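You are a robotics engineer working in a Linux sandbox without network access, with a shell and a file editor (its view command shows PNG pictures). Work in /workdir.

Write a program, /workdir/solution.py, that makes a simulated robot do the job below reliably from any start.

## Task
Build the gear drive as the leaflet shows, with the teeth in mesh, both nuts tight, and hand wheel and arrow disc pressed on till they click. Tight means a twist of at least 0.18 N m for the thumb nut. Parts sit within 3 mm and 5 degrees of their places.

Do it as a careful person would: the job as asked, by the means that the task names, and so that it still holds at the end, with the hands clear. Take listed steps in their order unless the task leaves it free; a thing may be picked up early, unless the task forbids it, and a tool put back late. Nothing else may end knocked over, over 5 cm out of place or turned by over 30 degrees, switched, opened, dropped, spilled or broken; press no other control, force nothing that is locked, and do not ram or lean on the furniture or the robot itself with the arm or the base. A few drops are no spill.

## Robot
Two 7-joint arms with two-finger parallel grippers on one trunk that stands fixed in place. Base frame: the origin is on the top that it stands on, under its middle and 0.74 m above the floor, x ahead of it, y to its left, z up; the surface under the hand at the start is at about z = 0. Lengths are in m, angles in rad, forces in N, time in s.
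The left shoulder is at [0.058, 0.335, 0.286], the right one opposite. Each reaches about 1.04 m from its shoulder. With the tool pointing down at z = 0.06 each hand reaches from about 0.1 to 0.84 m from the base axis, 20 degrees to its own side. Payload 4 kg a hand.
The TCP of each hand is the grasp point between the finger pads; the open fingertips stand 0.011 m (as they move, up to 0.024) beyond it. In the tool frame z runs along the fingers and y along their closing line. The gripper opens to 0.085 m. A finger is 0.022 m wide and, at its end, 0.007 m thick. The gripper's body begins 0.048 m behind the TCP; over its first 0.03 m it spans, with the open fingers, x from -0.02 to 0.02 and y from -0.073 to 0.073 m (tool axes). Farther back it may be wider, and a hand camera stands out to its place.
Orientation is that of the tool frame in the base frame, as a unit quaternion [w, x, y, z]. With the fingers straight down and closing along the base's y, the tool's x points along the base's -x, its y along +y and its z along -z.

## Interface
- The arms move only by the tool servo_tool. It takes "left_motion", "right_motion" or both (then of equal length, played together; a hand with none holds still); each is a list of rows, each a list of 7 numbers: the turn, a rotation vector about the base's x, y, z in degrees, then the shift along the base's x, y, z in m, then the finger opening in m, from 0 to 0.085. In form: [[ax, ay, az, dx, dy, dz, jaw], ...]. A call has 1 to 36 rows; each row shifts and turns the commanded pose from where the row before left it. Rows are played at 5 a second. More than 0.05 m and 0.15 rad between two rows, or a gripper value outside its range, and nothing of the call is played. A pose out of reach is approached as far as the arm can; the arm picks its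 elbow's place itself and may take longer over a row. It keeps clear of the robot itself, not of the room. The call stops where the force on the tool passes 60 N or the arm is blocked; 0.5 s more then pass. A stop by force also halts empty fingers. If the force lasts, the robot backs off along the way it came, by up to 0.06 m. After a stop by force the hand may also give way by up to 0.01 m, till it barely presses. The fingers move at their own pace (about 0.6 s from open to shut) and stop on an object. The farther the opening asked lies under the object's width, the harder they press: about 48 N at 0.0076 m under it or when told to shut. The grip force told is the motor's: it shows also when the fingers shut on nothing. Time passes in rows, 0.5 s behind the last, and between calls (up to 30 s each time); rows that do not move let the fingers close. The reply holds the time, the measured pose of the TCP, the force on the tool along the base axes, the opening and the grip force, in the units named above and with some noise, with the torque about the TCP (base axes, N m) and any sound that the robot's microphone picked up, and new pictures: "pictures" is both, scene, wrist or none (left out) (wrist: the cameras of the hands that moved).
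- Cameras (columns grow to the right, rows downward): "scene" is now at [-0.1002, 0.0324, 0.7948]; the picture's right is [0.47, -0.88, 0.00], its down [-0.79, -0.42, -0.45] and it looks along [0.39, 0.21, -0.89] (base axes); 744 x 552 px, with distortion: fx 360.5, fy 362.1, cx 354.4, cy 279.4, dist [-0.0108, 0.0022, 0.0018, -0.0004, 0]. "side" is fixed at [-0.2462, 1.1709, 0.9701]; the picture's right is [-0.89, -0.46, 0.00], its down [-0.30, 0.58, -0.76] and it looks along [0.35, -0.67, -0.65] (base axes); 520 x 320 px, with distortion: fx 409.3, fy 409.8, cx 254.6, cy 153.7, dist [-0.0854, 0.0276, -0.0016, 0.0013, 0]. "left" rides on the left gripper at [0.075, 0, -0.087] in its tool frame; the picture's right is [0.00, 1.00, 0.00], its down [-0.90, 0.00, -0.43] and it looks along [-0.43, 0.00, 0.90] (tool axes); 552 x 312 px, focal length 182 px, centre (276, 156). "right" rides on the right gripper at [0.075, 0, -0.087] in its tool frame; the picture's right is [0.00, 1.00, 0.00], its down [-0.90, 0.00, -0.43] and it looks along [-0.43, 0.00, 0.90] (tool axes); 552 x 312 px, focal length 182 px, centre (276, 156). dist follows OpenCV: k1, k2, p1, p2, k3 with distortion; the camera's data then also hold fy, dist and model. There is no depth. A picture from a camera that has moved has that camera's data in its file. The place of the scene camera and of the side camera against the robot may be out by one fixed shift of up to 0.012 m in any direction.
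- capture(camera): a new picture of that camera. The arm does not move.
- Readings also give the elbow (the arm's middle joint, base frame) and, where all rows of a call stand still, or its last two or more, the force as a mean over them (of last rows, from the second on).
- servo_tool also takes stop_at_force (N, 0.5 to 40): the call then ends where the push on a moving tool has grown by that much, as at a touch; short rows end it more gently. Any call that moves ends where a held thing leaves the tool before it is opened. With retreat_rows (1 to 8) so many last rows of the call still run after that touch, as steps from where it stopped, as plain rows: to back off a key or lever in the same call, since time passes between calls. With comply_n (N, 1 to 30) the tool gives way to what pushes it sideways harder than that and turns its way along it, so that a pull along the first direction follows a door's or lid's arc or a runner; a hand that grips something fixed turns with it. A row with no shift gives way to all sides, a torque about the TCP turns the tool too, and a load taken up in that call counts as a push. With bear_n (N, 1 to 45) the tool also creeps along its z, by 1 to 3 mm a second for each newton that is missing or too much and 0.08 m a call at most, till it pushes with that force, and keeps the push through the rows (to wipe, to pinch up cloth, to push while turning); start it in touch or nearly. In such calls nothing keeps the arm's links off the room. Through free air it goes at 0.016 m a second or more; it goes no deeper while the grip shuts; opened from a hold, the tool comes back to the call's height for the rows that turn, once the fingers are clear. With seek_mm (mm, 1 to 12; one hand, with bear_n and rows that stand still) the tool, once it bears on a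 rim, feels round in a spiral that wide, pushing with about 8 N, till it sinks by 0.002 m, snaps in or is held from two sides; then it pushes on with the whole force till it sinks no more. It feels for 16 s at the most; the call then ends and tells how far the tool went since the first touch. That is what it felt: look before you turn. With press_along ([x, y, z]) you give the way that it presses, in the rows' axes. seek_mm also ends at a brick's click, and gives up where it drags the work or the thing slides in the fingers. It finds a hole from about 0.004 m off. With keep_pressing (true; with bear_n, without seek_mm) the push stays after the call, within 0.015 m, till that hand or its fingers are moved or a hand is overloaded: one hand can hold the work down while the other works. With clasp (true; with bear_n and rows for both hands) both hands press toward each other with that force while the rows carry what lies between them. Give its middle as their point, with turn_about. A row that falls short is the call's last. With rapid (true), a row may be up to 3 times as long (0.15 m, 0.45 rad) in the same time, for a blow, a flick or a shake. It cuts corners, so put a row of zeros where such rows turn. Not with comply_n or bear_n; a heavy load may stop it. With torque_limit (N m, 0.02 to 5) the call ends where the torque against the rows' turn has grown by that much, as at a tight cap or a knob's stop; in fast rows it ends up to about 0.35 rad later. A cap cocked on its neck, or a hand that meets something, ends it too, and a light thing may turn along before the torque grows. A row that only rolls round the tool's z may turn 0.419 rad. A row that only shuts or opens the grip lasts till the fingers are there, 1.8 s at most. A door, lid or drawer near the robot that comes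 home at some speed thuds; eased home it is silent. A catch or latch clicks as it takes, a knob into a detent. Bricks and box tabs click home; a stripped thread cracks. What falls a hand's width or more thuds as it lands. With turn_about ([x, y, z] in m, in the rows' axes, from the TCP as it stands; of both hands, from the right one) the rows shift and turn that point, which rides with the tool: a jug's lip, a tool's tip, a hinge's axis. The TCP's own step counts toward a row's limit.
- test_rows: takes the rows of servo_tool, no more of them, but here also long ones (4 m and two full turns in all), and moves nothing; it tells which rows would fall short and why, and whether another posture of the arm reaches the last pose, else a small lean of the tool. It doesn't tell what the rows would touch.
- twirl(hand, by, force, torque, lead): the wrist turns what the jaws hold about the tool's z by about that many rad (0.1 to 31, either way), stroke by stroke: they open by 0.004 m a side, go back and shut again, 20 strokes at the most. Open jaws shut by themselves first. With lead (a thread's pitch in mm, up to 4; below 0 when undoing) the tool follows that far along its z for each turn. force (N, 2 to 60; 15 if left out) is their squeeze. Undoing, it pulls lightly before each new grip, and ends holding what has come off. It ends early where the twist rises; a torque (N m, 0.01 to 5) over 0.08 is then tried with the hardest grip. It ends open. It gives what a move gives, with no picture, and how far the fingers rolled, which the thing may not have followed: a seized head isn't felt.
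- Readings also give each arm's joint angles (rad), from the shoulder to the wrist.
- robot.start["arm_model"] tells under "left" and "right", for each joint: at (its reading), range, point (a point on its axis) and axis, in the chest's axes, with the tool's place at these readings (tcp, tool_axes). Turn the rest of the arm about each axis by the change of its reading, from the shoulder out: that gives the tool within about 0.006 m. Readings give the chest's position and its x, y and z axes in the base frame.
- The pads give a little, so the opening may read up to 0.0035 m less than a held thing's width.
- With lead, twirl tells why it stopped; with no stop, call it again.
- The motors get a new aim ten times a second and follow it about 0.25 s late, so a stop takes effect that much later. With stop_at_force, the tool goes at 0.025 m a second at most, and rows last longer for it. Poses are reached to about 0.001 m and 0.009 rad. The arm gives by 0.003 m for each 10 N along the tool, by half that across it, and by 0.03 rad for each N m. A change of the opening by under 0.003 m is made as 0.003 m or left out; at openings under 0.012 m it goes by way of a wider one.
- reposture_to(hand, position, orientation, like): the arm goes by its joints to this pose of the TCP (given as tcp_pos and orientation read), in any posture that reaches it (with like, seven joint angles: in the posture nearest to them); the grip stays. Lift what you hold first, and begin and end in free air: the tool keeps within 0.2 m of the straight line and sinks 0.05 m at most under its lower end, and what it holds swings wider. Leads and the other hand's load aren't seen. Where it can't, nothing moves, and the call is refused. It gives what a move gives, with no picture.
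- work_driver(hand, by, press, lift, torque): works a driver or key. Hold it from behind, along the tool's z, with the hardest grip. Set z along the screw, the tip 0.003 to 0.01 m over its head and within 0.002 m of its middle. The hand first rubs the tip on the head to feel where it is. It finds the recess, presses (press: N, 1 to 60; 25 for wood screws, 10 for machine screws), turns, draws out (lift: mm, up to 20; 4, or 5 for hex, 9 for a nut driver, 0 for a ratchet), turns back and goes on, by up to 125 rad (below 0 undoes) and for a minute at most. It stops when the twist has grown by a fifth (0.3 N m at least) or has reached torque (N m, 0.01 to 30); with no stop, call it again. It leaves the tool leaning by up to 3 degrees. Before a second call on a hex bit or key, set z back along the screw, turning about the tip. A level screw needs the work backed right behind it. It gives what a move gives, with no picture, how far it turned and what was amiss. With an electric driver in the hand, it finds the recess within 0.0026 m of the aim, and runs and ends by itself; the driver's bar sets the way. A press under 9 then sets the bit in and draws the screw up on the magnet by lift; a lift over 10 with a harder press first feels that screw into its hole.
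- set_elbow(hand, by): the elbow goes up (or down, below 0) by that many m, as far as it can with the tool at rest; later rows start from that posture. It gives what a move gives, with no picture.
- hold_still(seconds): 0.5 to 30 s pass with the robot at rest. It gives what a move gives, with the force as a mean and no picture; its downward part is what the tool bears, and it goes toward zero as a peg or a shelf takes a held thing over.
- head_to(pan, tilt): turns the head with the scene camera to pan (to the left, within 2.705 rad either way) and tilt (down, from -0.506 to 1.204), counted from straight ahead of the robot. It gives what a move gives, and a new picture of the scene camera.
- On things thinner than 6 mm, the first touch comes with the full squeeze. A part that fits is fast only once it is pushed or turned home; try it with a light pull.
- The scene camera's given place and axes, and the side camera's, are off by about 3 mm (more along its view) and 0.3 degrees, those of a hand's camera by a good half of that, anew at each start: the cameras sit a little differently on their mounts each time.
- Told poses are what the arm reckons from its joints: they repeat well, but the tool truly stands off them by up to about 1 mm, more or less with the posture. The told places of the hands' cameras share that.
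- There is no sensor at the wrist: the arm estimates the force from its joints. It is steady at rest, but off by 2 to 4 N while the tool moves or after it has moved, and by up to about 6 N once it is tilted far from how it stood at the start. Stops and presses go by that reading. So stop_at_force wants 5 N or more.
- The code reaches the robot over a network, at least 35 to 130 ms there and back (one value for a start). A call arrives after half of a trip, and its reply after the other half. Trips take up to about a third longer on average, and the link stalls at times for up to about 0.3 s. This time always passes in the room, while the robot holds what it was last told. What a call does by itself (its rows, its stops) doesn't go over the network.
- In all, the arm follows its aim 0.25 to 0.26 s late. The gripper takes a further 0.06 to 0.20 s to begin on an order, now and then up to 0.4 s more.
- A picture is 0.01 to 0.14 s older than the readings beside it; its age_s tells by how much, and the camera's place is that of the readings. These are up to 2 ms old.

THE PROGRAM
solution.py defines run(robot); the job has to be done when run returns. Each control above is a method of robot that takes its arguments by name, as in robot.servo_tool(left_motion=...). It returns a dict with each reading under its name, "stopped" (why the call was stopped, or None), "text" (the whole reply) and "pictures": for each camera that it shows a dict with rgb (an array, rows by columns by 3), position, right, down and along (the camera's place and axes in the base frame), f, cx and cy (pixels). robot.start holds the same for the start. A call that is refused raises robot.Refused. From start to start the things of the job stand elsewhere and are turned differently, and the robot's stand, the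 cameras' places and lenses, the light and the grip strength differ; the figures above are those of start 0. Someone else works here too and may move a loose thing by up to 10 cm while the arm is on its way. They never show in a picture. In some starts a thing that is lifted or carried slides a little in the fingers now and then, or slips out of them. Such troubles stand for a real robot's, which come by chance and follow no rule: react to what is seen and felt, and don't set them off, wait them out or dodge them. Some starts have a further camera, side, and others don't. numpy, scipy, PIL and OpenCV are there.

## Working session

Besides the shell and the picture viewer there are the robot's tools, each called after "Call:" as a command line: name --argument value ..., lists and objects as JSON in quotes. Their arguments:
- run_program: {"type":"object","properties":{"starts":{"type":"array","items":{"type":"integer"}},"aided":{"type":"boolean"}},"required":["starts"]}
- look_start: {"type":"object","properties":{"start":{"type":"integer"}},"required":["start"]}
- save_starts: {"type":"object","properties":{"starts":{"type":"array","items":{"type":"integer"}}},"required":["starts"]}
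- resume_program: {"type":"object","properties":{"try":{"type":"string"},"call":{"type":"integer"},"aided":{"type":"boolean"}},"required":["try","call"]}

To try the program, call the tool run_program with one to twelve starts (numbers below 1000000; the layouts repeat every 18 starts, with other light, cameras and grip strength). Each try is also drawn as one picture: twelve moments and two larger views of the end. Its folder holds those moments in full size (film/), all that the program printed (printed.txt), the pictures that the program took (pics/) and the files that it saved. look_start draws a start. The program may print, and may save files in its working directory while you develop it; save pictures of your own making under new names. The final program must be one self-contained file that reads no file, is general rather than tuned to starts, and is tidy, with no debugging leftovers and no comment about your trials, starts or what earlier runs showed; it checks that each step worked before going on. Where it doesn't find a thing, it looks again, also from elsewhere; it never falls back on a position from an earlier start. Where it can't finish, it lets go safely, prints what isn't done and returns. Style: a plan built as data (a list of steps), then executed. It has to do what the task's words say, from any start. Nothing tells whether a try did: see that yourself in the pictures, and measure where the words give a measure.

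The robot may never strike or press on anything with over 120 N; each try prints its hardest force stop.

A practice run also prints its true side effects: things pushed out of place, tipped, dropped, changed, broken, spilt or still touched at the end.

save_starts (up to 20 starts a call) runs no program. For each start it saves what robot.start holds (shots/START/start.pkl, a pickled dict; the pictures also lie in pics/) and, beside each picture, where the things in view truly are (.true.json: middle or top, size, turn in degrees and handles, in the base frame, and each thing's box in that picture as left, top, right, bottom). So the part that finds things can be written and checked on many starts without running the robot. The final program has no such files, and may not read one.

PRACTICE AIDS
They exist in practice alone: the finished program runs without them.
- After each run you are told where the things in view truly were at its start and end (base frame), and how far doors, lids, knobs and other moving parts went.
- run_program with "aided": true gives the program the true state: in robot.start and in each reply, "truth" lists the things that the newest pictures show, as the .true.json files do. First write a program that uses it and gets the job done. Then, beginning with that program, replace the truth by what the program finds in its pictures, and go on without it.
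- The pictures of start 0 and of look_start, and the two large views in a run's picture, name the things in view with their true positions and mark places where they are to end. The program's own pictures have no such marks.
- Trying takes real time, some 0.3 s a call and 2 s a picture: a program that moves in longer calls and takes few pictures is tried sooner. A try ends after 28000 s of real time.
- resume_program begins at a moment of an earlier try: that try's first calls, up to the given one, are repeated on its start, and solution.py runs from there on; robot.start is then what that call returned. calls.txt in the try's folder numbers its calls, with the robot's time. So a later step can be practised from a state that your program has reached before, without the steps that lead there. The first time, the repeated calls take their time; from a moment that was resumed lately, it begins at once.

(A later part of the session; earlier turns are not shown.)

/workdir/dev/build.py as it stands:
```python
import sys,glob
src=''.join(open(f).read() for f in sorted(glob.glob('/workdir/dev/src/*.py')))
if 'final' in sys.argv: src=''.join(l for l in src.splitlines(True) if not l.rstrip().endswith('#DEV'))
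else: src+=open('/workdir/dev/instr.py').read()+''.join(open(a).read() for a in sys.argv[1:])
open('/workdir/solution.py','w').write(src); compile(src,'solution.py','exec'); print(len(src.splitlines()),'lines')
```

```bash
cd /workdir && sed -n 1,330p dev/src/40_job.py
```

```text
# ---------------------------------------------------------------- the job

class Table:
    """What the pictures have shown of the top: where it is bare, and where the leaflet stands."""

    def __init__(self, scene):
        self.patch = Patch((0.3, 0), 0.9, 5 * MM)
        self.bare = np.zeros(self.patch.xy.shape[:2], bool)
        self.leaflet = find_leaflet(scene)

    def add(self, view):
        wood, seen = (view.flatten(view.shows(*colours), self.patch, 0) > 0.5 for colours in (["wood"], view.colours))
        seen &= length(self.patch.xy - view.eye[:2]) < 1.5 * view.eye[2]
        self.bare = np.where(seen, wood, self.bare)

    def room(self, arm, poses):
        """How far the arm stays from the leaflet at each pose, up to what is ample."""
        _, centres, radii = arm.postures(poses)
        x, y, z = np.moveaxis(carry(np.linalg.inv(self.leaflet), centres), -1, 0)
        depth, side, top = LEAFLET
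        gaps = np.max([z * np.sin(LEAN) - x * np.cos(LEAN), x - depth, np.abs(y) - side - 0.015, z - top], 0)
        return np.minimum((gaps - radii).min(1), AMPLE)

    def is_clear(self, arm, route):
        room = self.room(arm, route)
        return room.min() > min(room[0], room[-1]) - 3 * MM


class Job:
    """Carries out the steps, and keeps track of what lies where."""

    def __init__(self, robot):
        self.robot, self.table = robot, Table(View(robot.start["pictures"]["scene"]))
        self.sounds = set()             # what was heard since a part was last taken up
        self.turned = 0.0               # how far that part has been screwed down
        self.arms = [Arm(robot, "left", 1, self.sounds), Arm(robot, "right", -1, self.sounds)]
        self.out = list(self.arms)      # the arms that are not parked
        self.overview = []              # the views in which parts are sought
        self.close_ups = []             # views of single parts, which may show others too
        self.visited = []               # (part, point): where the overview no longer holds
        self.bed = None
        self.built = {}                 # mounting step: its part's frame in the bed's
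        self.begin_step()

    def begin_step(self):
        self.last_seen = None                           # where the step's part was last
        self.bumps = np.zeros((0, 3))                   # where the fingers met something unseen
        self.hits = {}                                  # (view, part): its sightings there
        self.tries = dict.fromkeys(self.arms, 0)

    def do(self, step):
        """Tries a step till it works. Tells whether it did."""
        self.begin_step()
        for _ in range(ATTEMPTS):
            try:
                log("==", step)  #DEV
                self.free_hands(step)
                if step.mounting not in (step, *self.built):
                    self.mount(step.mounting)
                getattr(self, step.action)(step)
                return True
            except (Setback, self.robot.Refused) as why:
                print(f"{step}: {why}")
        return False

    def free_hands(self, step):
        for arm in self.out:
            arm.rise()
            if arm.load and arm.width > arm.load.width - 4 * MM:
                self.set_aside(arm, step)
            arm.load = None

    def finish(self, step):
        """Puts down what is still held and takes the hands away."""
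        for action in (lambda: self.free_hands(step), self.park):
            try:
                action()
            except (Setback, self.robot.Refused) as why:
                print(f"clearing the hands: {why}")

    # ------------------------------------------------------------ getting about

    def park(self, but=None):
        for arm in [arm for arm in self.out if arm is not but]:
            azimuth = arm.side * np.array([70, 55, 85]) * DEG
            spots = np.c_[0.39 * np.cos(azimuth), 0.39 * np.sin(azimuth), [0.01] * 3] + arm.shoulder
            arm.jaw = arm.jaw if arm.load else OPEN
            poses = poses_that_put([0, 0, 0], spots, azimuth + np.pi, 0)
            if not any(arm.travel(pose, self.table.is_clear) for pose in poses):
                arm.play(arm.line(frame(z=0.35 - arm.aim[2, 3]) @ arm.aim))
                arm.unwind(poses[0])
                log("   forced park", arm.name)  #DEV
            elif abs(arm.joints[2]) > 1:
                log("   unwinding", arm.name, arm.joints)  #DEV
                with suppress(self.robot.Refused):
                    arm.unwind(pose_of(arm.aim))
            self.out.remove(arm)

    def approach(self, arm, stops, costs, ends=None):
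        """Takes the arm to the best of the stops from which it can go on to the end. Returns its index."""
        ends = stops if ends is None else ends
        room = np.minimum(self.table.room(arm, stops), self.table.room(arm, ends))
        costs = costs + 0.15 * np.abs(wrap(stops[:, 3] - pose_of(arm.aim)[3])) + ((AMPLE - room) / 0.012) ** 2
        possible = arm.reaches(stops) & arm.reaches(ends) & (room > 0)
        for afresh in (False, True) if possible.any() else ():
            if abs(arm.joints[2]) > 1:
                log("   elbow", arm.name, arm.joints)  #DEV
                arm.raise_elbow()
            self.park(but=None if afresh or abs(arm.joints[2]) > 1.5 else arm)
            self.out, left = [arm], possible.copy()
            for _ in range(6):
                best = np.flatnonzero(left)[costs[left].argmin()]
                if arm.travel(stops[best], self.table.is_clear, [tool_frame(ends[best])]):
                    log("   at", arm.name, stops[best, :3] / MM, stops[best, 3:] / DEG, f"cost {costs[best]:.2f} room {room[best]:.3f}")  #DEV
                    return best
                left &= length(wrap(stops[:, 3:] - stops[best, 3:])) > 14 * DEG
                if not left.any():
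                    break
        raise OutOfReach(f"the {arm.name} arm cannot get there")

    def look_at(self, arm, point, distance=0.225, slant=0.0, yaw=None):
        """A picture of a point from above, or from about `slant` off the vertical."""
        yaws, tilts, ray = combinations((yaw or 0) + YAWS, np.array([0, -25, -45, 20]) * DEG,
                                        np.array([2, 11, 20, 27]) * DEG)
        ahead = arm.mount[:3, 3] + distance * np.c_[-np.sin(ray), 0 * ray, np.cos(ray)]
        poses = poses_that_put(ahead, point, yaws, tilts)
        poses[:, 2] = np.maximum(poses[:, 2], TRAVEL - 0.015)
        costs = np.abs(ray + tilts - slant) / (15 * DEG) + np.abs(tilts) / (25 * DEG)
        self.approach(arm, poses, costs + (0 if yaw is None else 2 * np.abs(wrap(yaws - yaw))))
        view = arm.look()
        if not arm.load:
            self.table.add(view)
        return view

    # ------------------------------------------------------------ finding things

    def survey(self):
        self.park()
        scene = View(self.robot.capture(camera="scene")["pictures"]["scene"])
        self.overview, self.close_ups, self.visited = [*(arm.look() for arm in self.arms), scene], [], []
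        self.table.leaflet = find_leaflet(scene)
        for view in self.overview:
            self.table.add(view)

    def wider_looks(self):
        """Widens the overview step by step. Yields how alike a thing must look to be worth a visit."""
        yield 0.6
        self.overview, self.close_ups = self.overview + self.close_ups, []
        yield 0.6
        self.survey()
        yield 0.55
        for arm, (x, y) in itertools.product(self.arms, [(0.15, 0.55), (0.4, 0.5), (0.38, 0.15), (0.15, 0.15)]):
            with suppress(OutOfReach):
                self.overview.append(self.look_at(arm, [x, arm.side * y, 0], distance=0.36))
                yield 0.6
        yield from [0.35] * 2

    def leads(self, part):
        """Places where the part may lie, the likeliest first."""
        if self.last_seen is not None and part is not BED:
            place, self.last_seen = self.last_seen, None
            yield place
        for least in self.wider_looks():
            for view in self.overview:
                if (view, part) not in self.hits:
                    self.hits[view, part] = list(self.sightings(view, part, *view.field()))
            hits = sorted((hit for view in self.overview for hit in self.hits[view, part]), key=lambda hit: -hit[0])
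            log("   hits", least, [(round(s, 2), *np.int32(p[:2, 3] / MM).tolist()) for s, p in hits[:5]])  #DEV
            fresh = (place for likeness, place in hits if likeness > least
                     and not any(kind is part and length(xy - place[:2, 3]) < 0.03 for kind, xy in self.visited))
            yield from itertools.islice(fresh, 3)

    def sightings(self, view, part, centre, reach):
        """(likeness, frame) for what looks like the loose part, and more so than like another."""
        taken = view.covered([] if part is BED else self.assembly(self.bed) + [(PINS, self.bed)])
        rivals = [other for other in (TALL, NUT, DISC) if other is not part and other.colour == part.colour]
        for likeness, place in scan(view, part, centre, reach):
            best_rival = max([hit[0] for other in rivals for hit in spot(view, other, place[:2, 3], 0.012)], default=0)
            if likeness > best_rival - 0.1 and view.read(taken, carry(place, [[[0, 0, 5 * MM]]])) < 0.5:
                astray = 0 if part is BED else max(0, apart(place, self.bed)[0] - 0.55)
                yield likeness - 0.3 * (likeness < best_rival) - 2 * float(astray), place

    def assembly(self, bed):
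        return [(step.part, bed @ place) for step, place in self.built.items()]

    def assembly_points(self):
        things = [(BED, self.bed), *self.assembly(self.bed)]
        return np.vstack([carry(place, part.rims[part.rims[:, 6] < 0, :3][::2]) for part, place in things])

    def find_bed(self, arm):
        """Finds the bed and which way round it lies."""
        for lead in itertools.chain([] if self.bed is None else [self.bed], self.leads(BED)):
            view = self.look_at(arm, lead[:3, 3], slant=11 * DEG, yaw=yaw_of(lead) + np.pi / 2)
            self.visited.append((BED, lead[:2, 3]))
            for place in [lead, *(hit[1] for hit in scan(view, BED, lead[:2, 3], 0.13))]:
                ways = [fit(BED, [view], way, UPRIGHT, self.assembly(way), (6, 4, 3, 2, 1.5))
                        for way in (place, place @ frame(yaw=np.pi))]
                place, share = max(ways, key=lambda way: label_contrast(view, way[0]))
                log("   bed", place[:3, 3] / MM, yaw_of(place) / DEG, share, [label_contrast(view, way[0]) for way in ways])  #DEV
                if share > 0.35 and label_contrast(view, place) > 0.3:
                    return place, view
        raise Setback("the bed is nowhere to be seen")

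    def calibrate(self, arm):
        """Looks at the bed from several sides, and works out both its place and the camera's."""
        if arm.bed is not None:
            return
        arm.correction, arm.jaw = np.eye(4), OPEN
        self.bed, first = self.find_bed(arm)
        bed, heading = self.bed @ frame(z=-self.bed[2, 3]), pose_of(first.tool)[3]
        views = [first] + [self.look_at(arm, carry(bed, [x, 0, 0]), 0.22, 20 * DEG, heading + turn)
                           for x, turn in ((-0.06, 0), (0.06, 0), (0.06, np.pi), (-0.06, np.pi))]

        def attempt(dx, dy):
            shift = within(bed, first.camera)[:2, :2] @ [dx, dy]
            guess = np.r_[dx, dy, 0, 0, 0, 0, shift, 0] * MM

            def as_seen(change):
                values = guess + change
                moved = bed @ frame(values[6], values[7], 0, values[8])
                return [view.camera @ within(view.camera @ nudge(values), moved) for view in views]

            freedom = [2 * MM] * 3 + [0.05 * DEG] * 3 + [5 * MM, 5 * MM, 0.1]
            change, share = align(BED, views, as_seen, freedom, self.assembly(bed), (5, 4, 3, 2, 1.5, 1.5))
            return guess + change, share

        attempts = map(attempt, *combinations([-3, 0, 3], np.arange(-4.5, 5, 1.5)))
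        values, share = max(attempts, key=lambda result: result[1])
        log("   calibrated", arm.name, values[:3] / MM, values[3:6] / DEG, f"share {share:.2f}")  #DEV
        if share < 0.35:
            raise Setback("the views of the bed disagree")
        arm.correction = nudge(values)
        self.bed = arm.bed = bed @ frame(values[6], values[7], 0, values[8])
        compare(BED, self.bed)  #DEV

    def check_bed(self, arm, view):
        """Makes sure that the bed still lies about where it was measured, and follows any creep."""
        others = self.assembly(arm.bed) + ([(arm.load, view.tool @ arm.grip)] if arm.load else [])
        place, share = fit(BED, [view], arm.bed, (MM, MM, 0, 0, 0, 0.01), others, (2, 1.5))
        log("   bed check", within(arm.bed, place)[:2, 3] / MM, f"{yaw_of(within(arm.bed, place)) / DEG:.2f} share {share:.2f}")  #DEV
        moved = apart(place @ within(arm.bed, view.tool), view.tool)[0]
        if share < 0.25 or moved > 2 * MM:
            for each in self.arms:
                each.bed = None
            raise Setback("the bed has moved")
        self.bed = arm.bed = between(arm.bed, place, [0.4 if moved < MM else 0.8])[0]

    def recognise(self, view, part, lead):
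        """The frame of the part that the view shows nearest to a point, or None."""
        hits = [hit for hit in self.sightings(view, part, lead, 0.13) if hit[0] > 0.4]
        log("   near", [(round(s, 2), *np.int32(p[:3, 3] / MM).tolist()) for s, p in hits][::2])  #DEV
        while hits:
            nearest = min((place for _, place in hits), key=lambda place: length(place[:3, 3] - lead))
            same = [place for _, place in hits if apart(place, nearest)[0] < part.radius]
            place, share = max((fit_any_spin(part, [view], place, LEVEL) for place in same[:2]), key=lambda r: r[1])
            if share > 0.3:
                return place
            hits = [hit for hit in hits if apart(hit[1], nearest)[0] >= part.radius]
        return None

    def find(self, step):
        """Finds the step's part. Returns the arm that looks down on it, its view and the part's frame."""
        part = step.part
        for place in self.leads(part):
            for _ in range(3):
                arm, lead = self.arm_to_fetch(step, place), place[:3, 3]
                self.visited.append((part, lead[:2]))
                try:
                    self.calibrate(arm)
                    arm.jaw = OPEN
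                    view = self.look_at(arm, lead, yaw=yaw_of(place) + np.pi / 2 if part is BAR else None)
                except OutOfReach:
                    self.tries[arm] += 1
                    break
                place = self.recognise(view, part, lead)
                if place is None:
                    break
                if length(place[:2, 3] - lead[:2]) < 0.03:
                    self.visited.append((part, place[:2, 3]))
                    self.close_ups.append(view)
                    self.last_seen = place
                    return arm, view, place
        raise Setback(f"the {part.name} is nowhere to be seen")

    # ------------------------------------------------------------ fetching and carrying

    def serves(self, arm, step):
        """Whether the arm can work at the step's place with its fingers straight down."""
        yaws, heights = combinations(yaw_of(self.bed) + np.array([0, np.pi]), [step.z + 25, step.entry + 45])
        points = carry(self.bed, np.c_[0 * heights + step.x, 0 * heights, heights] * MM)
        return arm.reaches(poses_that_put([0, 0, 0], points, yaws, 0)).reshape(2, 2).all(1).any()

    def arm_to_fetch(self, step, place):
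        poses, _, costs = ways_to_take(step.part, place)

        def bother(arm):
            best = np.sort(np.where(arm.reaches(poses), costs, 20))[:len(costs) // 30 + 1]
            return best.mean() + 3 * (not self.serves(arm, step)) + 0.3 * (arm not in self.out) + 0.4 * self.tries[arm]

        return min(self.arms, key=bother)

    def awkwardness(self, arm, step, place, poses):
        """For each way to take the part, how badly it suits the way in which the part has to go on."""
        holds, spins, costs = within(place, tool_frame(poses)), self.spins(step), []
        for spin in spins[::1 + len(spins) // 30]:
            ends = pose_of(self.bed @ frame(step.x * MM, 0, step.entry * MM, spin) @ holds)
            costs.append(np.where(arm.reaches(ends, 1.3), 4 * np.sin(ends[:, 3] - yaw_of(self.bed)) ** 2, 5))
        return np.min(costs, 0)

    def take(self, arm, step, view, place):
        """Takes up a part that the view shows from above. Tells whether it lay level."""
        part = step.part
        self.tries[arm] += 1
        things, specks, level = surroundings(view, part, place)
        things, views = np.vstack([things, self.assembly_points()]), [view]
        arm.jaw = opened = part.width + 14 * MM
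        for _ in range(2):
            planned = place = resting_place(part, views, place, level)
            poses, _, costs = ways_to_take(part, place)
            able = arm.reaches(poses)
            poses, costs = poses[able], costs[able] + self.awkwardness(arm, step, place, poses[able])
            crowded = [crowding(poses, points, part.width, opened) for points in (things, self.bumps, specks)]
            costs += np.dot([2, 0.3, 0.2], crowded)
            roomy = crowded[0] < 1 + self.tries[arm]
            if not roomy.any():
                self.tries[arm] += 8
                raise OutOfReach(f"the {arm.name} hand has no room beside the {part.name}")
            pose = self.hover(arm, poses[roomy], costs[roomy])
            views.append(arm.look())
            again, share = fit(part, views[-1:], place, LEVEL)
```

```bash
cd /workdir && sed -n 331,640p dev/src/40_job.py; cat dev/instr.py
```

```text
            log("   again", within(place, again)[:2, 3] / MM, f"share {share:.2f}")  #DEV
            if share < 0.25 or apart(again, place)[0] > 6 * MM:
                raise Setback(f"the {part.name} is not where it was")
            place = resting_place(part, views, place, level)
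            if lean_of(within(planned, place)) < 6 * DEG:
                break
        compare(part, place)  #DEV
        middle = [0, 0, part.tips.mean()]
        self.grasp(arm, part, place, frame(*(carry(place, middle) - carry(planned, middle))) @ tool_frame(pose))
        return lean_of(place) < 6 * DEG

    def take_back(self, arm, part, place):
        """Takes a part off its shaft again."""
        arm.jaw = part.width + 10 * MM
        poses, _, costs = ways_to_take(part, place)
        costs += 2 * crowding(poses, self.assembly_points(), part.width, arm.jaw)
        self.grasp(arm, part, place, tool_frame(self.hover(arm, poses, costs)))

    def hover(self, arm, poses, costs):
        """Stops a little short of the best of the poses that the arm can get to. Returns that pose."""
        stops = poses_that_put([0, 0, 0.035], poses[:, :3], poses[:, 3], poses[:, 4])
        return poses[self.approach(arm, stops, costs, poses)]

    def grasp(self, arm, part, place, goal):
        """Goes on to the goal, shuts the fingers on the part, sees how it sits in them and lifts it."""
        opened = arm.jaw
        for force in (7, 9):
            if not arm.play(arm.line(goal, 3 * MM), stop_at_force=force) or apart(arm.tool, goal)[0] < 2 * MM:
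                break
        else:
            tips = combinations([-0.011, 0, 0.011], np.array([-1, 1]) * (opened / 2 + 3 * MM), [fingertip(opened)])
            self.bumps = np.vstack([self.bumps, carry(arm.tool, tips.T)])
            raise Setback(f"the fingers met something beside the {part.name}")
        arm.set_jaw(part.width - 10 * MM)
        if abs(arm.width - part.width) > 2.5 * MM:
            arm.set_jaw(opened)
            raise Setback(f"the fingers did not close on the {part.name}")
        view = arm.look()
        grip = within(view.tool, place)
        grip[1, 3] = 0
        held, share = fit(part, [view], view.tool @ grip, IN_HAND, reaches=(3, 2, 1.5))
        arm.load, arm.grip = part, within(view.tool, held)
        self.sounds.clear()
        self.turned = 0.0
        log("   grip", grip[:3, 3] / MM, arm.grip[:3, 3] / MM, f"w {arm.width} share {share:.2f}")  #DEV
        self.carry_on(arm, arm.rise)

    def carry_on(self, arm, move):
        """Makes a move with a load, and notes where to look for it should it have been lost."""
        try:
            return move()
        finally:
            self.last_seen = frame(*arm.tool[:2, 3], 0, yaw_of(arm.tool @ arm.grip))

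    def check_grip(self, arm, view):
        """Makes sure that the load is still held, and measures how far it has slid along the fingers."""
        part, expected = arm.load, view.tool @ arm.grip
        held, share = fit(part, [view], expected, IN_HAND, reaches=(3, 2, 1.5))
        slid, slid_share = max((fit(part, [view], view.tool @ frame(z=by * MM) @ arm.grip, ON_AXIS, reaches=(2, 1.5))
                                for by in range(-10, 11, 2)), key=lambda result: result[1])
        log("   grip check", (within(view.tool, held) - arm.grip)[:3, 3] / MM, f"{apart(held, expected)[1] / DEG:.1f} w {arm.width} share {share:.2f} slid", (within(view.tool, slid) - arm.grip)[:3, 3] / MM, f"{slid_share:.2f}")  #DEV
        compare(part, expected)  #DEV
        if slid_share > share + 0.1 * (apart(held, expected)[0] < MM) and apart(slid, expected)[0] > 1.5 * MM:
            expected, held, share = slid, slid, slid_share
        if abs(arm.width - part.width) > 2.5 * MM or share < 0.25 or apart(held, expected)[0] > 2 * MM:
            raise Setback(f"the {part.name} has slipped in the fingers")
        trust = 1 if apart(held, expected)[1] > 2 * DEG else 0.5
        arm.grip = within(view.tool, between(expected, held, [trust])[0])

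    def set_aside(self, arm, step):
        """Stands the load on a bare spot, from where an arm can take it straight to its place."""
        patch, part = self.table.patch, arm.load
        room = patch.distance(~self.table.bare)
        spots = patch.xy[::5, ::5][(room[::5, ::5] > 0.04) & (length(patch.xy[::5, ::5] - self.bed[:2, 3]) < 0.4)]
        index, spins = combinations(range(len(spots)), YAWS).reshape(2, -1)
        points = np.c_[spots[index.astype(int)], 0 * spins]
        ends = arm.poses_to_stand(points, spins)
        straight = poses_that_put([0, 0, 0.025], points, spins, 0)
        handy = np.max([each.reaches(straight).reshape(-1, len(YAWS)).mean(1) * (1 if self.serves(each, step) else 0.5)
                        for each in self.arms], 0)
        margin = patch.read(room, carry(tool_frame(ends) @ arm.grip, part.rims[::5, :3])).min(1)
        costs = (10 * (1 - handy[index.astype(int)]) + 20 * (margin < 0.025) - 30 * np.minimum(margin, 0.06)
                 + 2 * length(points - self.bed[:3, 3]) + length(points - arm.aim[:3, 3]))
        stops = ends + [0, 0, 0.035, 0, 0]
        for _ in range(4):
            point = points[self.carry_on(arm, lambda: self.approach(arm, stops, costs, ends))]
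            view, near = arm.look(), Patch(point, part.width / 2 + 0.015, MM)
            foreign = ~view.shows("wood") & ~view.covered([(part, view.tool @ arm.grip)])
            if not near.grow(view.flatten(foreign, near, 0) > 0.5, -5 * MM).any():
                break
            costs += 50 * (length(points - point) < 0.08)
        for force in (6, 8):
            arm.lower(min(arm.foot + 4 * MM, arm.tips - 0.5 * MM), force)
            if min(arm.foot, arm.tips) < 8 * MM:
                break
        self.last_seen = frame(*point, yaw_of(arm.tool @ arm.grip))
        arm.let_go()
        arm.rise()

    # ------------------------------------------------------------ the steps

    def mount(self, step):
        """Puts a part on its shaft, peg or stud, and sees that it sits there."""
        if step not in self.built:
            self.deliver(step)
        arm = max(self.arms, key=lambda arm: 2 * (arm in self.out) + self.serves(arm, step))
        place = self.inspect(arm, step)
        askew = step.part in (WHEEL, DISC) and abs(yaw_of(place)) > 3 * DEG
        if askew or place[2, 3] > (step.z + 3) * MM:
            self.take_back(arm, step.part, arm.bed @ place)
            del self.built[step]
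            self.carry_on(arm, lambda: self.slide_on(arm, step))
            raise Setback(f"the {step.part.name} did not sit right and was put on again")
        self.built[step] = step.seat(yaw_of(place))

    def deliver(self, step):
        """Fetches a part and slides it on, by way of the table if it needs another grip or the other hand."""
        if self.bed is None:
            self.bed = next(self.leads(BED), None)
            if self.bed is None:
                raise Setback("the bed is nowhere to be seen")
        for _ in range(4):
            arm, view, place = self.find(step)
            with suppress(OutOfReach):
                if self.take(arm, step, view, place):
                    return self.carry_on(arm, lambda: self.slide_on(arm, step))
            log("   another way")  #DEV
            self.free_hands(step)
        raise Setback(f"no arm can bring the {step.part.name} to its place")

    def spins(self, step):
        """The turns against the bed at which a part may go on."""
        if step.meshes:
            driver = next(place for done, place in self.built.items() if done.part is step.meshes)
            return -yaw_of(driver) * SMALL / LARGE + np.arange(LARGE) * TURN / LARGE
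        return np.arange(0, TURN - 0.01, step.part.symmetry if step.part.symmetry >= np.pi else 6 * DEG)

    def slide_on(self, arm, step):
        """Brings the load over its place, lowers it as far as the fingertips may go and lets go."""
        part, spins = step.part, yaw_of(arm.bed) + self.spins(step)
        above = np.array([step.x, 0, step.entry + 10]) * MM
        stops = arm.poses_to_stand(carry(arm.bed, above), spins)
        ends = stops - [0, 0, above[2] - step.z * MM, 0, 0]
        costs = 3 * crowding(ends, self.assembly_points(), part.width, part.width + 10 * MM)
        roomy = costs < 5
        costs += np.abs(np.sin(stops[:, 3] - yaw_of(arm.bed)))
        spin = spins[roomy][self.approach(arm, stops[roomy], costs[roomy], ends[roomy])]
        for dx, dy in [(0, 0), (1.5, 0), (-1.5, 0), (0, 1.5), (0, -1.5)]:
            view = arm.look()
            self.check_grip(arm, view)
            self.check_bed(arm, view)
            pose = arm.poses_to_stand(carry(arm.bed, above), [spin])[0]
            pose[:3] += carry(frame(yaw=pose[3]), [dx * MM, dy * MM, 0])
            arm.glide(arm.line(tool_frame(pose)))
            bottom = step.z * MM + max(-5 * MM, arm.foot - arm.tips)
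            if bottom > (step.z + 5 if step.meshes else step.entry - 4) * MM:
                raise Setback(f"the {part.name} has slid too far up the fingers")
            for turn in (0, 4, -8, 12, 0) if step.meshes else (0, 0):
                arm.lower(arm.foot - bottom, 7)
                log("   lowered", f"gap {arm.foot / MM - step.z:.1f}", within(arm.bed, arm.tool @ arm.grip)[:2, 3] / MM - [step.x, 0])  #DEV
                if arm.foot < max((step.z + 2.2) * MM, bottom + 1.5 * MM):
                    self.built[step] = step.seat(yaw_of(within(arm.bed, arm.tool @ arm.grip)))
                    return arm.let_go()
                if turn and arm.foot < (step.entry - 2) * MM:
                    held = arm.aim @ arm.grip
                    arm.play(arm.line(held @ frame(z=2 * MM, yaw=turn * DEG) @ np.linalg.inv(arm.grip)))
            arm.glide(arm.line(frame(z=above[2] - arm.foot) @ arm.aim, 0.02))
        raise Setback(f"the {part.name} does not go down")

    def inspect(self, arm, step):
        """Looks for the part on its shaft, seated or not. Returns its frame in the bed's."""
        arm.rise()
        for slant in (None, 15 * DEG, 30 * DEG):
            self.calibrate(arm)
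            seat = arm.bed @ self.built.get(step, step.seat())
            view = self.look_at(arm, seat[:3, 3], 0.2, slant) if slant else arm.look()
            if slant:
                self.check_bed(arm, view)
            elif apart(view.tool, seat)[0] > TRAVEL:
                continue
            fits = [fit(step.part, [view], seat @ frame(z=up * MM), ON_AXIS, reaches=(3, 2, 1.5))
                    for up in np.arange(0, step.entry - step.z + 1, 3)]
            place, share = max(fits, key=lambda found: found[1] - 0.1 * ((found[0] - seat)[2, 3] > 3 * MM))
            log("   inspect", within(seat, place)[:3, 3] / MM, f"{yaw_of(within(seat, place)) / DEG:.1f} share {share:.2f} {view.colour_share(step.part, place):.2f}")  #DEV
            compare(step.part, place)  #DEV
            if share > 0.2 and share + view.colour_share(step.part, place) > 0.75:
                return within(arm.bed, place)
        self.built.pop(step.mounting, None)
        raise Setback(f"the {step.part.name} is not at its place")

    def confirm(self, arm, step):
        """Makes sure that the part is down on its seat."""
        if self.inspect(arm, step)[2, 3] > (step.z + 3) * MM:
            raise Setback(f"the {step.part.name} is not down on its seat")

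    def nut_poses(self, bed, step, yaws, tilt):
        """The tool poses that have the fingertips at the nut, as far as it has been run down."""
        height = (step.z + 3 + 11 * abs(np.sin(tilt))) * MM + max(0, 6 * MM - PITCH * self.turned / TURN)
        return poses_that_put([0, 0, fingertip(NUT.width)], carry(bed, [step.x * MM, 0, height]), yaws, tilt)

    def free_yaws(self, step, arm, tilt):
        """The longest run of yaws, in rising order, through which an arm can turn the nut."""
        yaws = np.arange(0, 2 * TURN, 6 * DEG)
        poses = self.nut_poses(self.bed, step, yaws, tilt)
        able = np.all([arm.reaches(poses + [0, 0, up, 0, 0]) for up in (-6 * MM, 0.03)], 0)
        able &= self.table.room(arm, poses) > 0.015
        runs = [run[able[run]] for run in np.split(np.arange(len(yaws)), np.flatnonzero(~able))]
        return yaws[max(runs, key=len)][:54]

    def reach_for_nut(self, step):
        """Puts the open fingers round the nut. Returns the arm, its tilt and the yaws between which it can turn."""
        def merit(way):
            arm, tilt = way
            return (len(self.free_yaws(step, arm, tilt)) * (1 - abs(tilt) if tilt else 4)
                    * (1 + 0.2 * (arm in self.out)) * 0.7 ** self.tries[arm])

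        arm, tilt = max(itertools.product(self.arms, np.arange(-20, 21, 10) * DEG), key=merit)
        self.tries[arm] += 1
        self.calibrate(arm)
        yaws, arm.jaw = self.free_yaws(step, arm, tilt), NUT.width + 10 * MM
        ends = self.nut_poses(arm.bed, step, yaws, tilt)
        off_middle = np.abs(np.arange(len(yaws)) - len(yaws) / 2) / 5
        yaw = yaws[self.approach(arm, ends + [0, 0, 0.03, 0, 0], off_middle, ends)]
        self.check_bed(arm, arm.look())
        if arm.play(arm.line(tool_frame(self.nut_poses(arm.bed, step, [yaw], tilt)[0]), 3 * MM), stop_at_force=9):
            raise Setback("the fingers met something beside the nut")

        def can_turn_to(end):
            poses = self.nut_poses(arm.bed, step, np.linspace(yaw, end + 0.1 * np.sign(end - yaw), 12), tilt)
            return self.table.room(arm, poses).min() > 0.01 and arm.can_follow(tool_frame(poses))

        limits = yaws[[-1, 0]] if tilt else yaw + arm.joints[6] + np.array([2.65, -2.65])
        start, end = (next(filter(can_turn_to, np.linspace(limit, yaw, 20)), yaw) for limit in limits)
        if start - end < 35 * DEG:
            raise OutOfReach(f"the {arm.name} arm has no room to turn the nut")
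        return arm, tilt, start, end

    def tighten(self, step):
        """Runs a nut down its stud, stroke by stroke, and pulls it tight."""
        arm, tilt, start, end = self.reach_for_nut(step)
        middle, opened = (start + end) / 2, arm.jaw

        def yaw():
            return middle + wrap(pose_of(arm.aim)[3] - middle)

        def bit_by_bit(angle):
            return np.linspace(0, angle, int(abs(angle) / (0.14 if tilt else 0.38)) + 2)

        def stroke(begin, angle, squeeze, **options):
            """Takes the nut, turns it and lets go. Returns the twist that it stood at the end."""
            first, *rest = tool_frame(self.nut_poses(arm.bed, step, yaw() + bit_by_bit(begin - yaw()), tilt))
            arm.glide([*arm.line(first), *rest])
            arm.set_jaw(NUT.width - squeeze)
            if not 0 < NUT.width + MM - arm.width < 2.7 * MM:
                arm.set_jaw(opened)
                self.inspect(arm, step)
                raise Setback("the fingers did not close on the nut")
            nut, turns = arm.aim @ frame(z=fingertip(NUT.width), pitch=tilt), bit_by_bit(angle)[1:]
            stopped = arm.play(nut @ frame(z=PITCH * turns / TURN, yaw=turns) @ within(nut, arm.aim), **options)
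            twist = arm.twist
            arm.set_jaw(opened)
            self.turned += begin - yaw()
            log("   stroke", f"{(begin - yaw()) / DEG:.0f}/{angle / DEG:.0f} twist {twist - arm.twist:.2f} turns {self.turned / TURN:.1f}", (arm.tool - arm.aim)[:3, 3] / MM, (stopped or "")[25:60])  #DEV
            return np.inf if stopped and options else twist - arm.twist

        # The grip is light till the nut resists, lest the bed turn along; the hard one goes by small angles.
        pulls = []
        for _ in range(80):
            if max(pulls[-3:], default=0) < 0.15:
                angle = min(start - end, max(5.8 * TURN - self.turned, 100 * DEG))
                if stroke(start, angle, 3 * MM, torque_limit=0.2) < 0.08 and self.turned < 8 * TURN:
                    continue
            pulls.append(stroke(start - len(pulls) % 5 * 6 * DEG, 6 * DEG, NUT.width))
            if pulls[-1] > TIGHT and max(pulls[-4:-1], default=0) > TIGHT:
                return self.confirm(arm, step)
        raise Setback("the nut does not come tight")

    def heard_click(self):
        return any("snap" in sound or "click" in sound for sound in self.sounds)

    def press(self, step):
        """Presses a part down with the fingertips till it clicks."""
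        arm = max(self.arms, key=lambda arm: 3 * self.serves(arm, step) + (arm in self.out) - 0.6 * self.tries[arm])
        self.tries[arm] += 1
        self.calibrate(arm)
        arm.jaw = step.part.width - 24 * MM
        yaws = yaw_of(arm.bed) + np.array([0, 180, 15, 195, -15, 165]) * DEG
        top = carry(arm.bed, [step.x * MM, 0, step.z * MM + step.part.prisms[0].high])
        ends = poses_that_put([0, 0, fingertip(arm.jaw)], top, yaws, 0)
        self.approach(arm, ends + [0, 0, 0.008, 0, 0], np.arange(6) // 2, ends)
        for force in (25, 40):
            arm.lower(0.025, force)
            log("   pressed", force, f"{(arm.tool[2, 3] - ends[0, 2]) / MM:.1f}", arm.reading[arm.name + "_force"], self.sounds)  #DEV
            if self.heard_click():
                break
        else:
            arm.play([arm.aim] * 10, bear_n=45)
        self.confirm(arm, step)
        if not self.heard_click():
            raise Setback(f"the {step.part.name} did not click")


def run(robot):
    job, steps = Job(robot), list(PLAN)
    while steps and job.do(steps[0]):
        steps.pop(0)
    job.finish((steps or PLAN)[0])
    print("Not done: " + "; ".join(map(str, steps)) if steps else "The gear drive is built.")


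# ---- DEV instrumentation
import pickle, traceback, time
np.set_printoptions(precision=1, suppress=True, linewidth=200)
_S = dict(t=0, truth=[], n=0, call=0, trace=[])
import builtins
_F = open('log.txt', 'w')
def log(*a): builtins.print(f"[{_S['t']:5.0f} c{_S['call']} p{_S['n']}]", *a, file=_F, flush=True)
def print(*a):
    builtins.print(*a, file=_F, flush=True); builtins.print(*a)
def trace(arm, chunk, options):
    d = within(chunk[-1], arm.tool)
    _S['trace'].append((_S['call'], _S['t'], arm.name, len(chunk), options, pose_of(chunk[-1]), pose_of(arm.tool), arm.reading[arm.name + '_joint angles'], arm.reading['stopped'], arm.reading[arm.name + '_force']))
    if arm.reading.get('heard'): log('   heard', arm.reading['heard'])
    if 'out of reach' in arm.reading['text']: log('   !!', arm.reading['text'][:200].replace('\n', ' '))
def keep(arm, picture, view):
    pickle.dump(dict(pic=picture, arm=arm.name, corr=arm.correction, tool=view.tool, width=arm.width, truth=_S['truth'], bed=arm.bed, load=arm.load and arm.load.name, grip=arm.grip,
                     who=[f.name for f in traceback.extract_stack()[-6:-2]]), open(f"v{_S['n']:03d}.pkl", 'wb'))
def compare(part, place):
    T = [t for t in _S['truth'] if part.name in t['name']]
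    if T:
        c = carry(place, [0, 0, part.height / 2]); t = min(T, key=lambda t: length(c - t['centre']))
        log('   vs truth', (c - t['centre']) / MM, f"spin {wrap(yaw_of(place) - t['yaw'] * DEG, part.symmetry or (TURN if part is BED else 1e-9)) / DEG:.1f} lean {lean_of(place) / DEG:.0f}/{t['tilt']} foot {t['foot_top_z'][0]}")
class _Robot:
    def __init__(s, r): s.r = r; s.start = r.start; s.Refused = r.Refused
    def __getattr__(s, k):
        def f(**kw):
            d = getattr(s.r, k)(**kw); _S['call'] += 1
            _S['t'] = d.get('time_s', _S['t'])
            if k == 'capture':
                _S['n'] += 1; _S['truth'] = d.get('truth', [])
                if kw['camera'] in ('scene', 'side'): pickle.dump(dict(pic=d['pictures'][kw['camera']], arm=None, truth=_S['truth'], who=['scene']), open(f"v{_S['n']:03d}.pkl", 'wb'))
            return d
        return f
_run = run
def run(robot):
    t0 = time.time(); c0 = time.process_time()
    try: _run(_Robot(robot))
    finally:
        pickle.dump(_S['trace'], open('trace.pkl', 'wb')); log(f'real {time.time() - t0:.0f} s, cpu {time.process_time() - c0:.0f} s')
```

```bash
cd /workdir && python dev/build.py && rm -rf /tmp/src_015 && cp -r dev/src /tmp/src_015 && ls runs | tail -30 && df -h /workdir | tail -1
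```

```text
1572 lines
012_start13
012_start2
012_start4
012_start5
012_start6
012_start7
012_start8
012_start9
013_start20
013_start21
013_start24
013_start26
013_start27
013_start30
013_start31
013_start33
013_start34
013_start35
014_start18
014_start19
014_start22
014_start23
014_start25
014_start28
014_start29
014_start32
014_start44
014_start49
014_start51
014_start53
/dev/vda        252G  4.5G   77G   6% /
```

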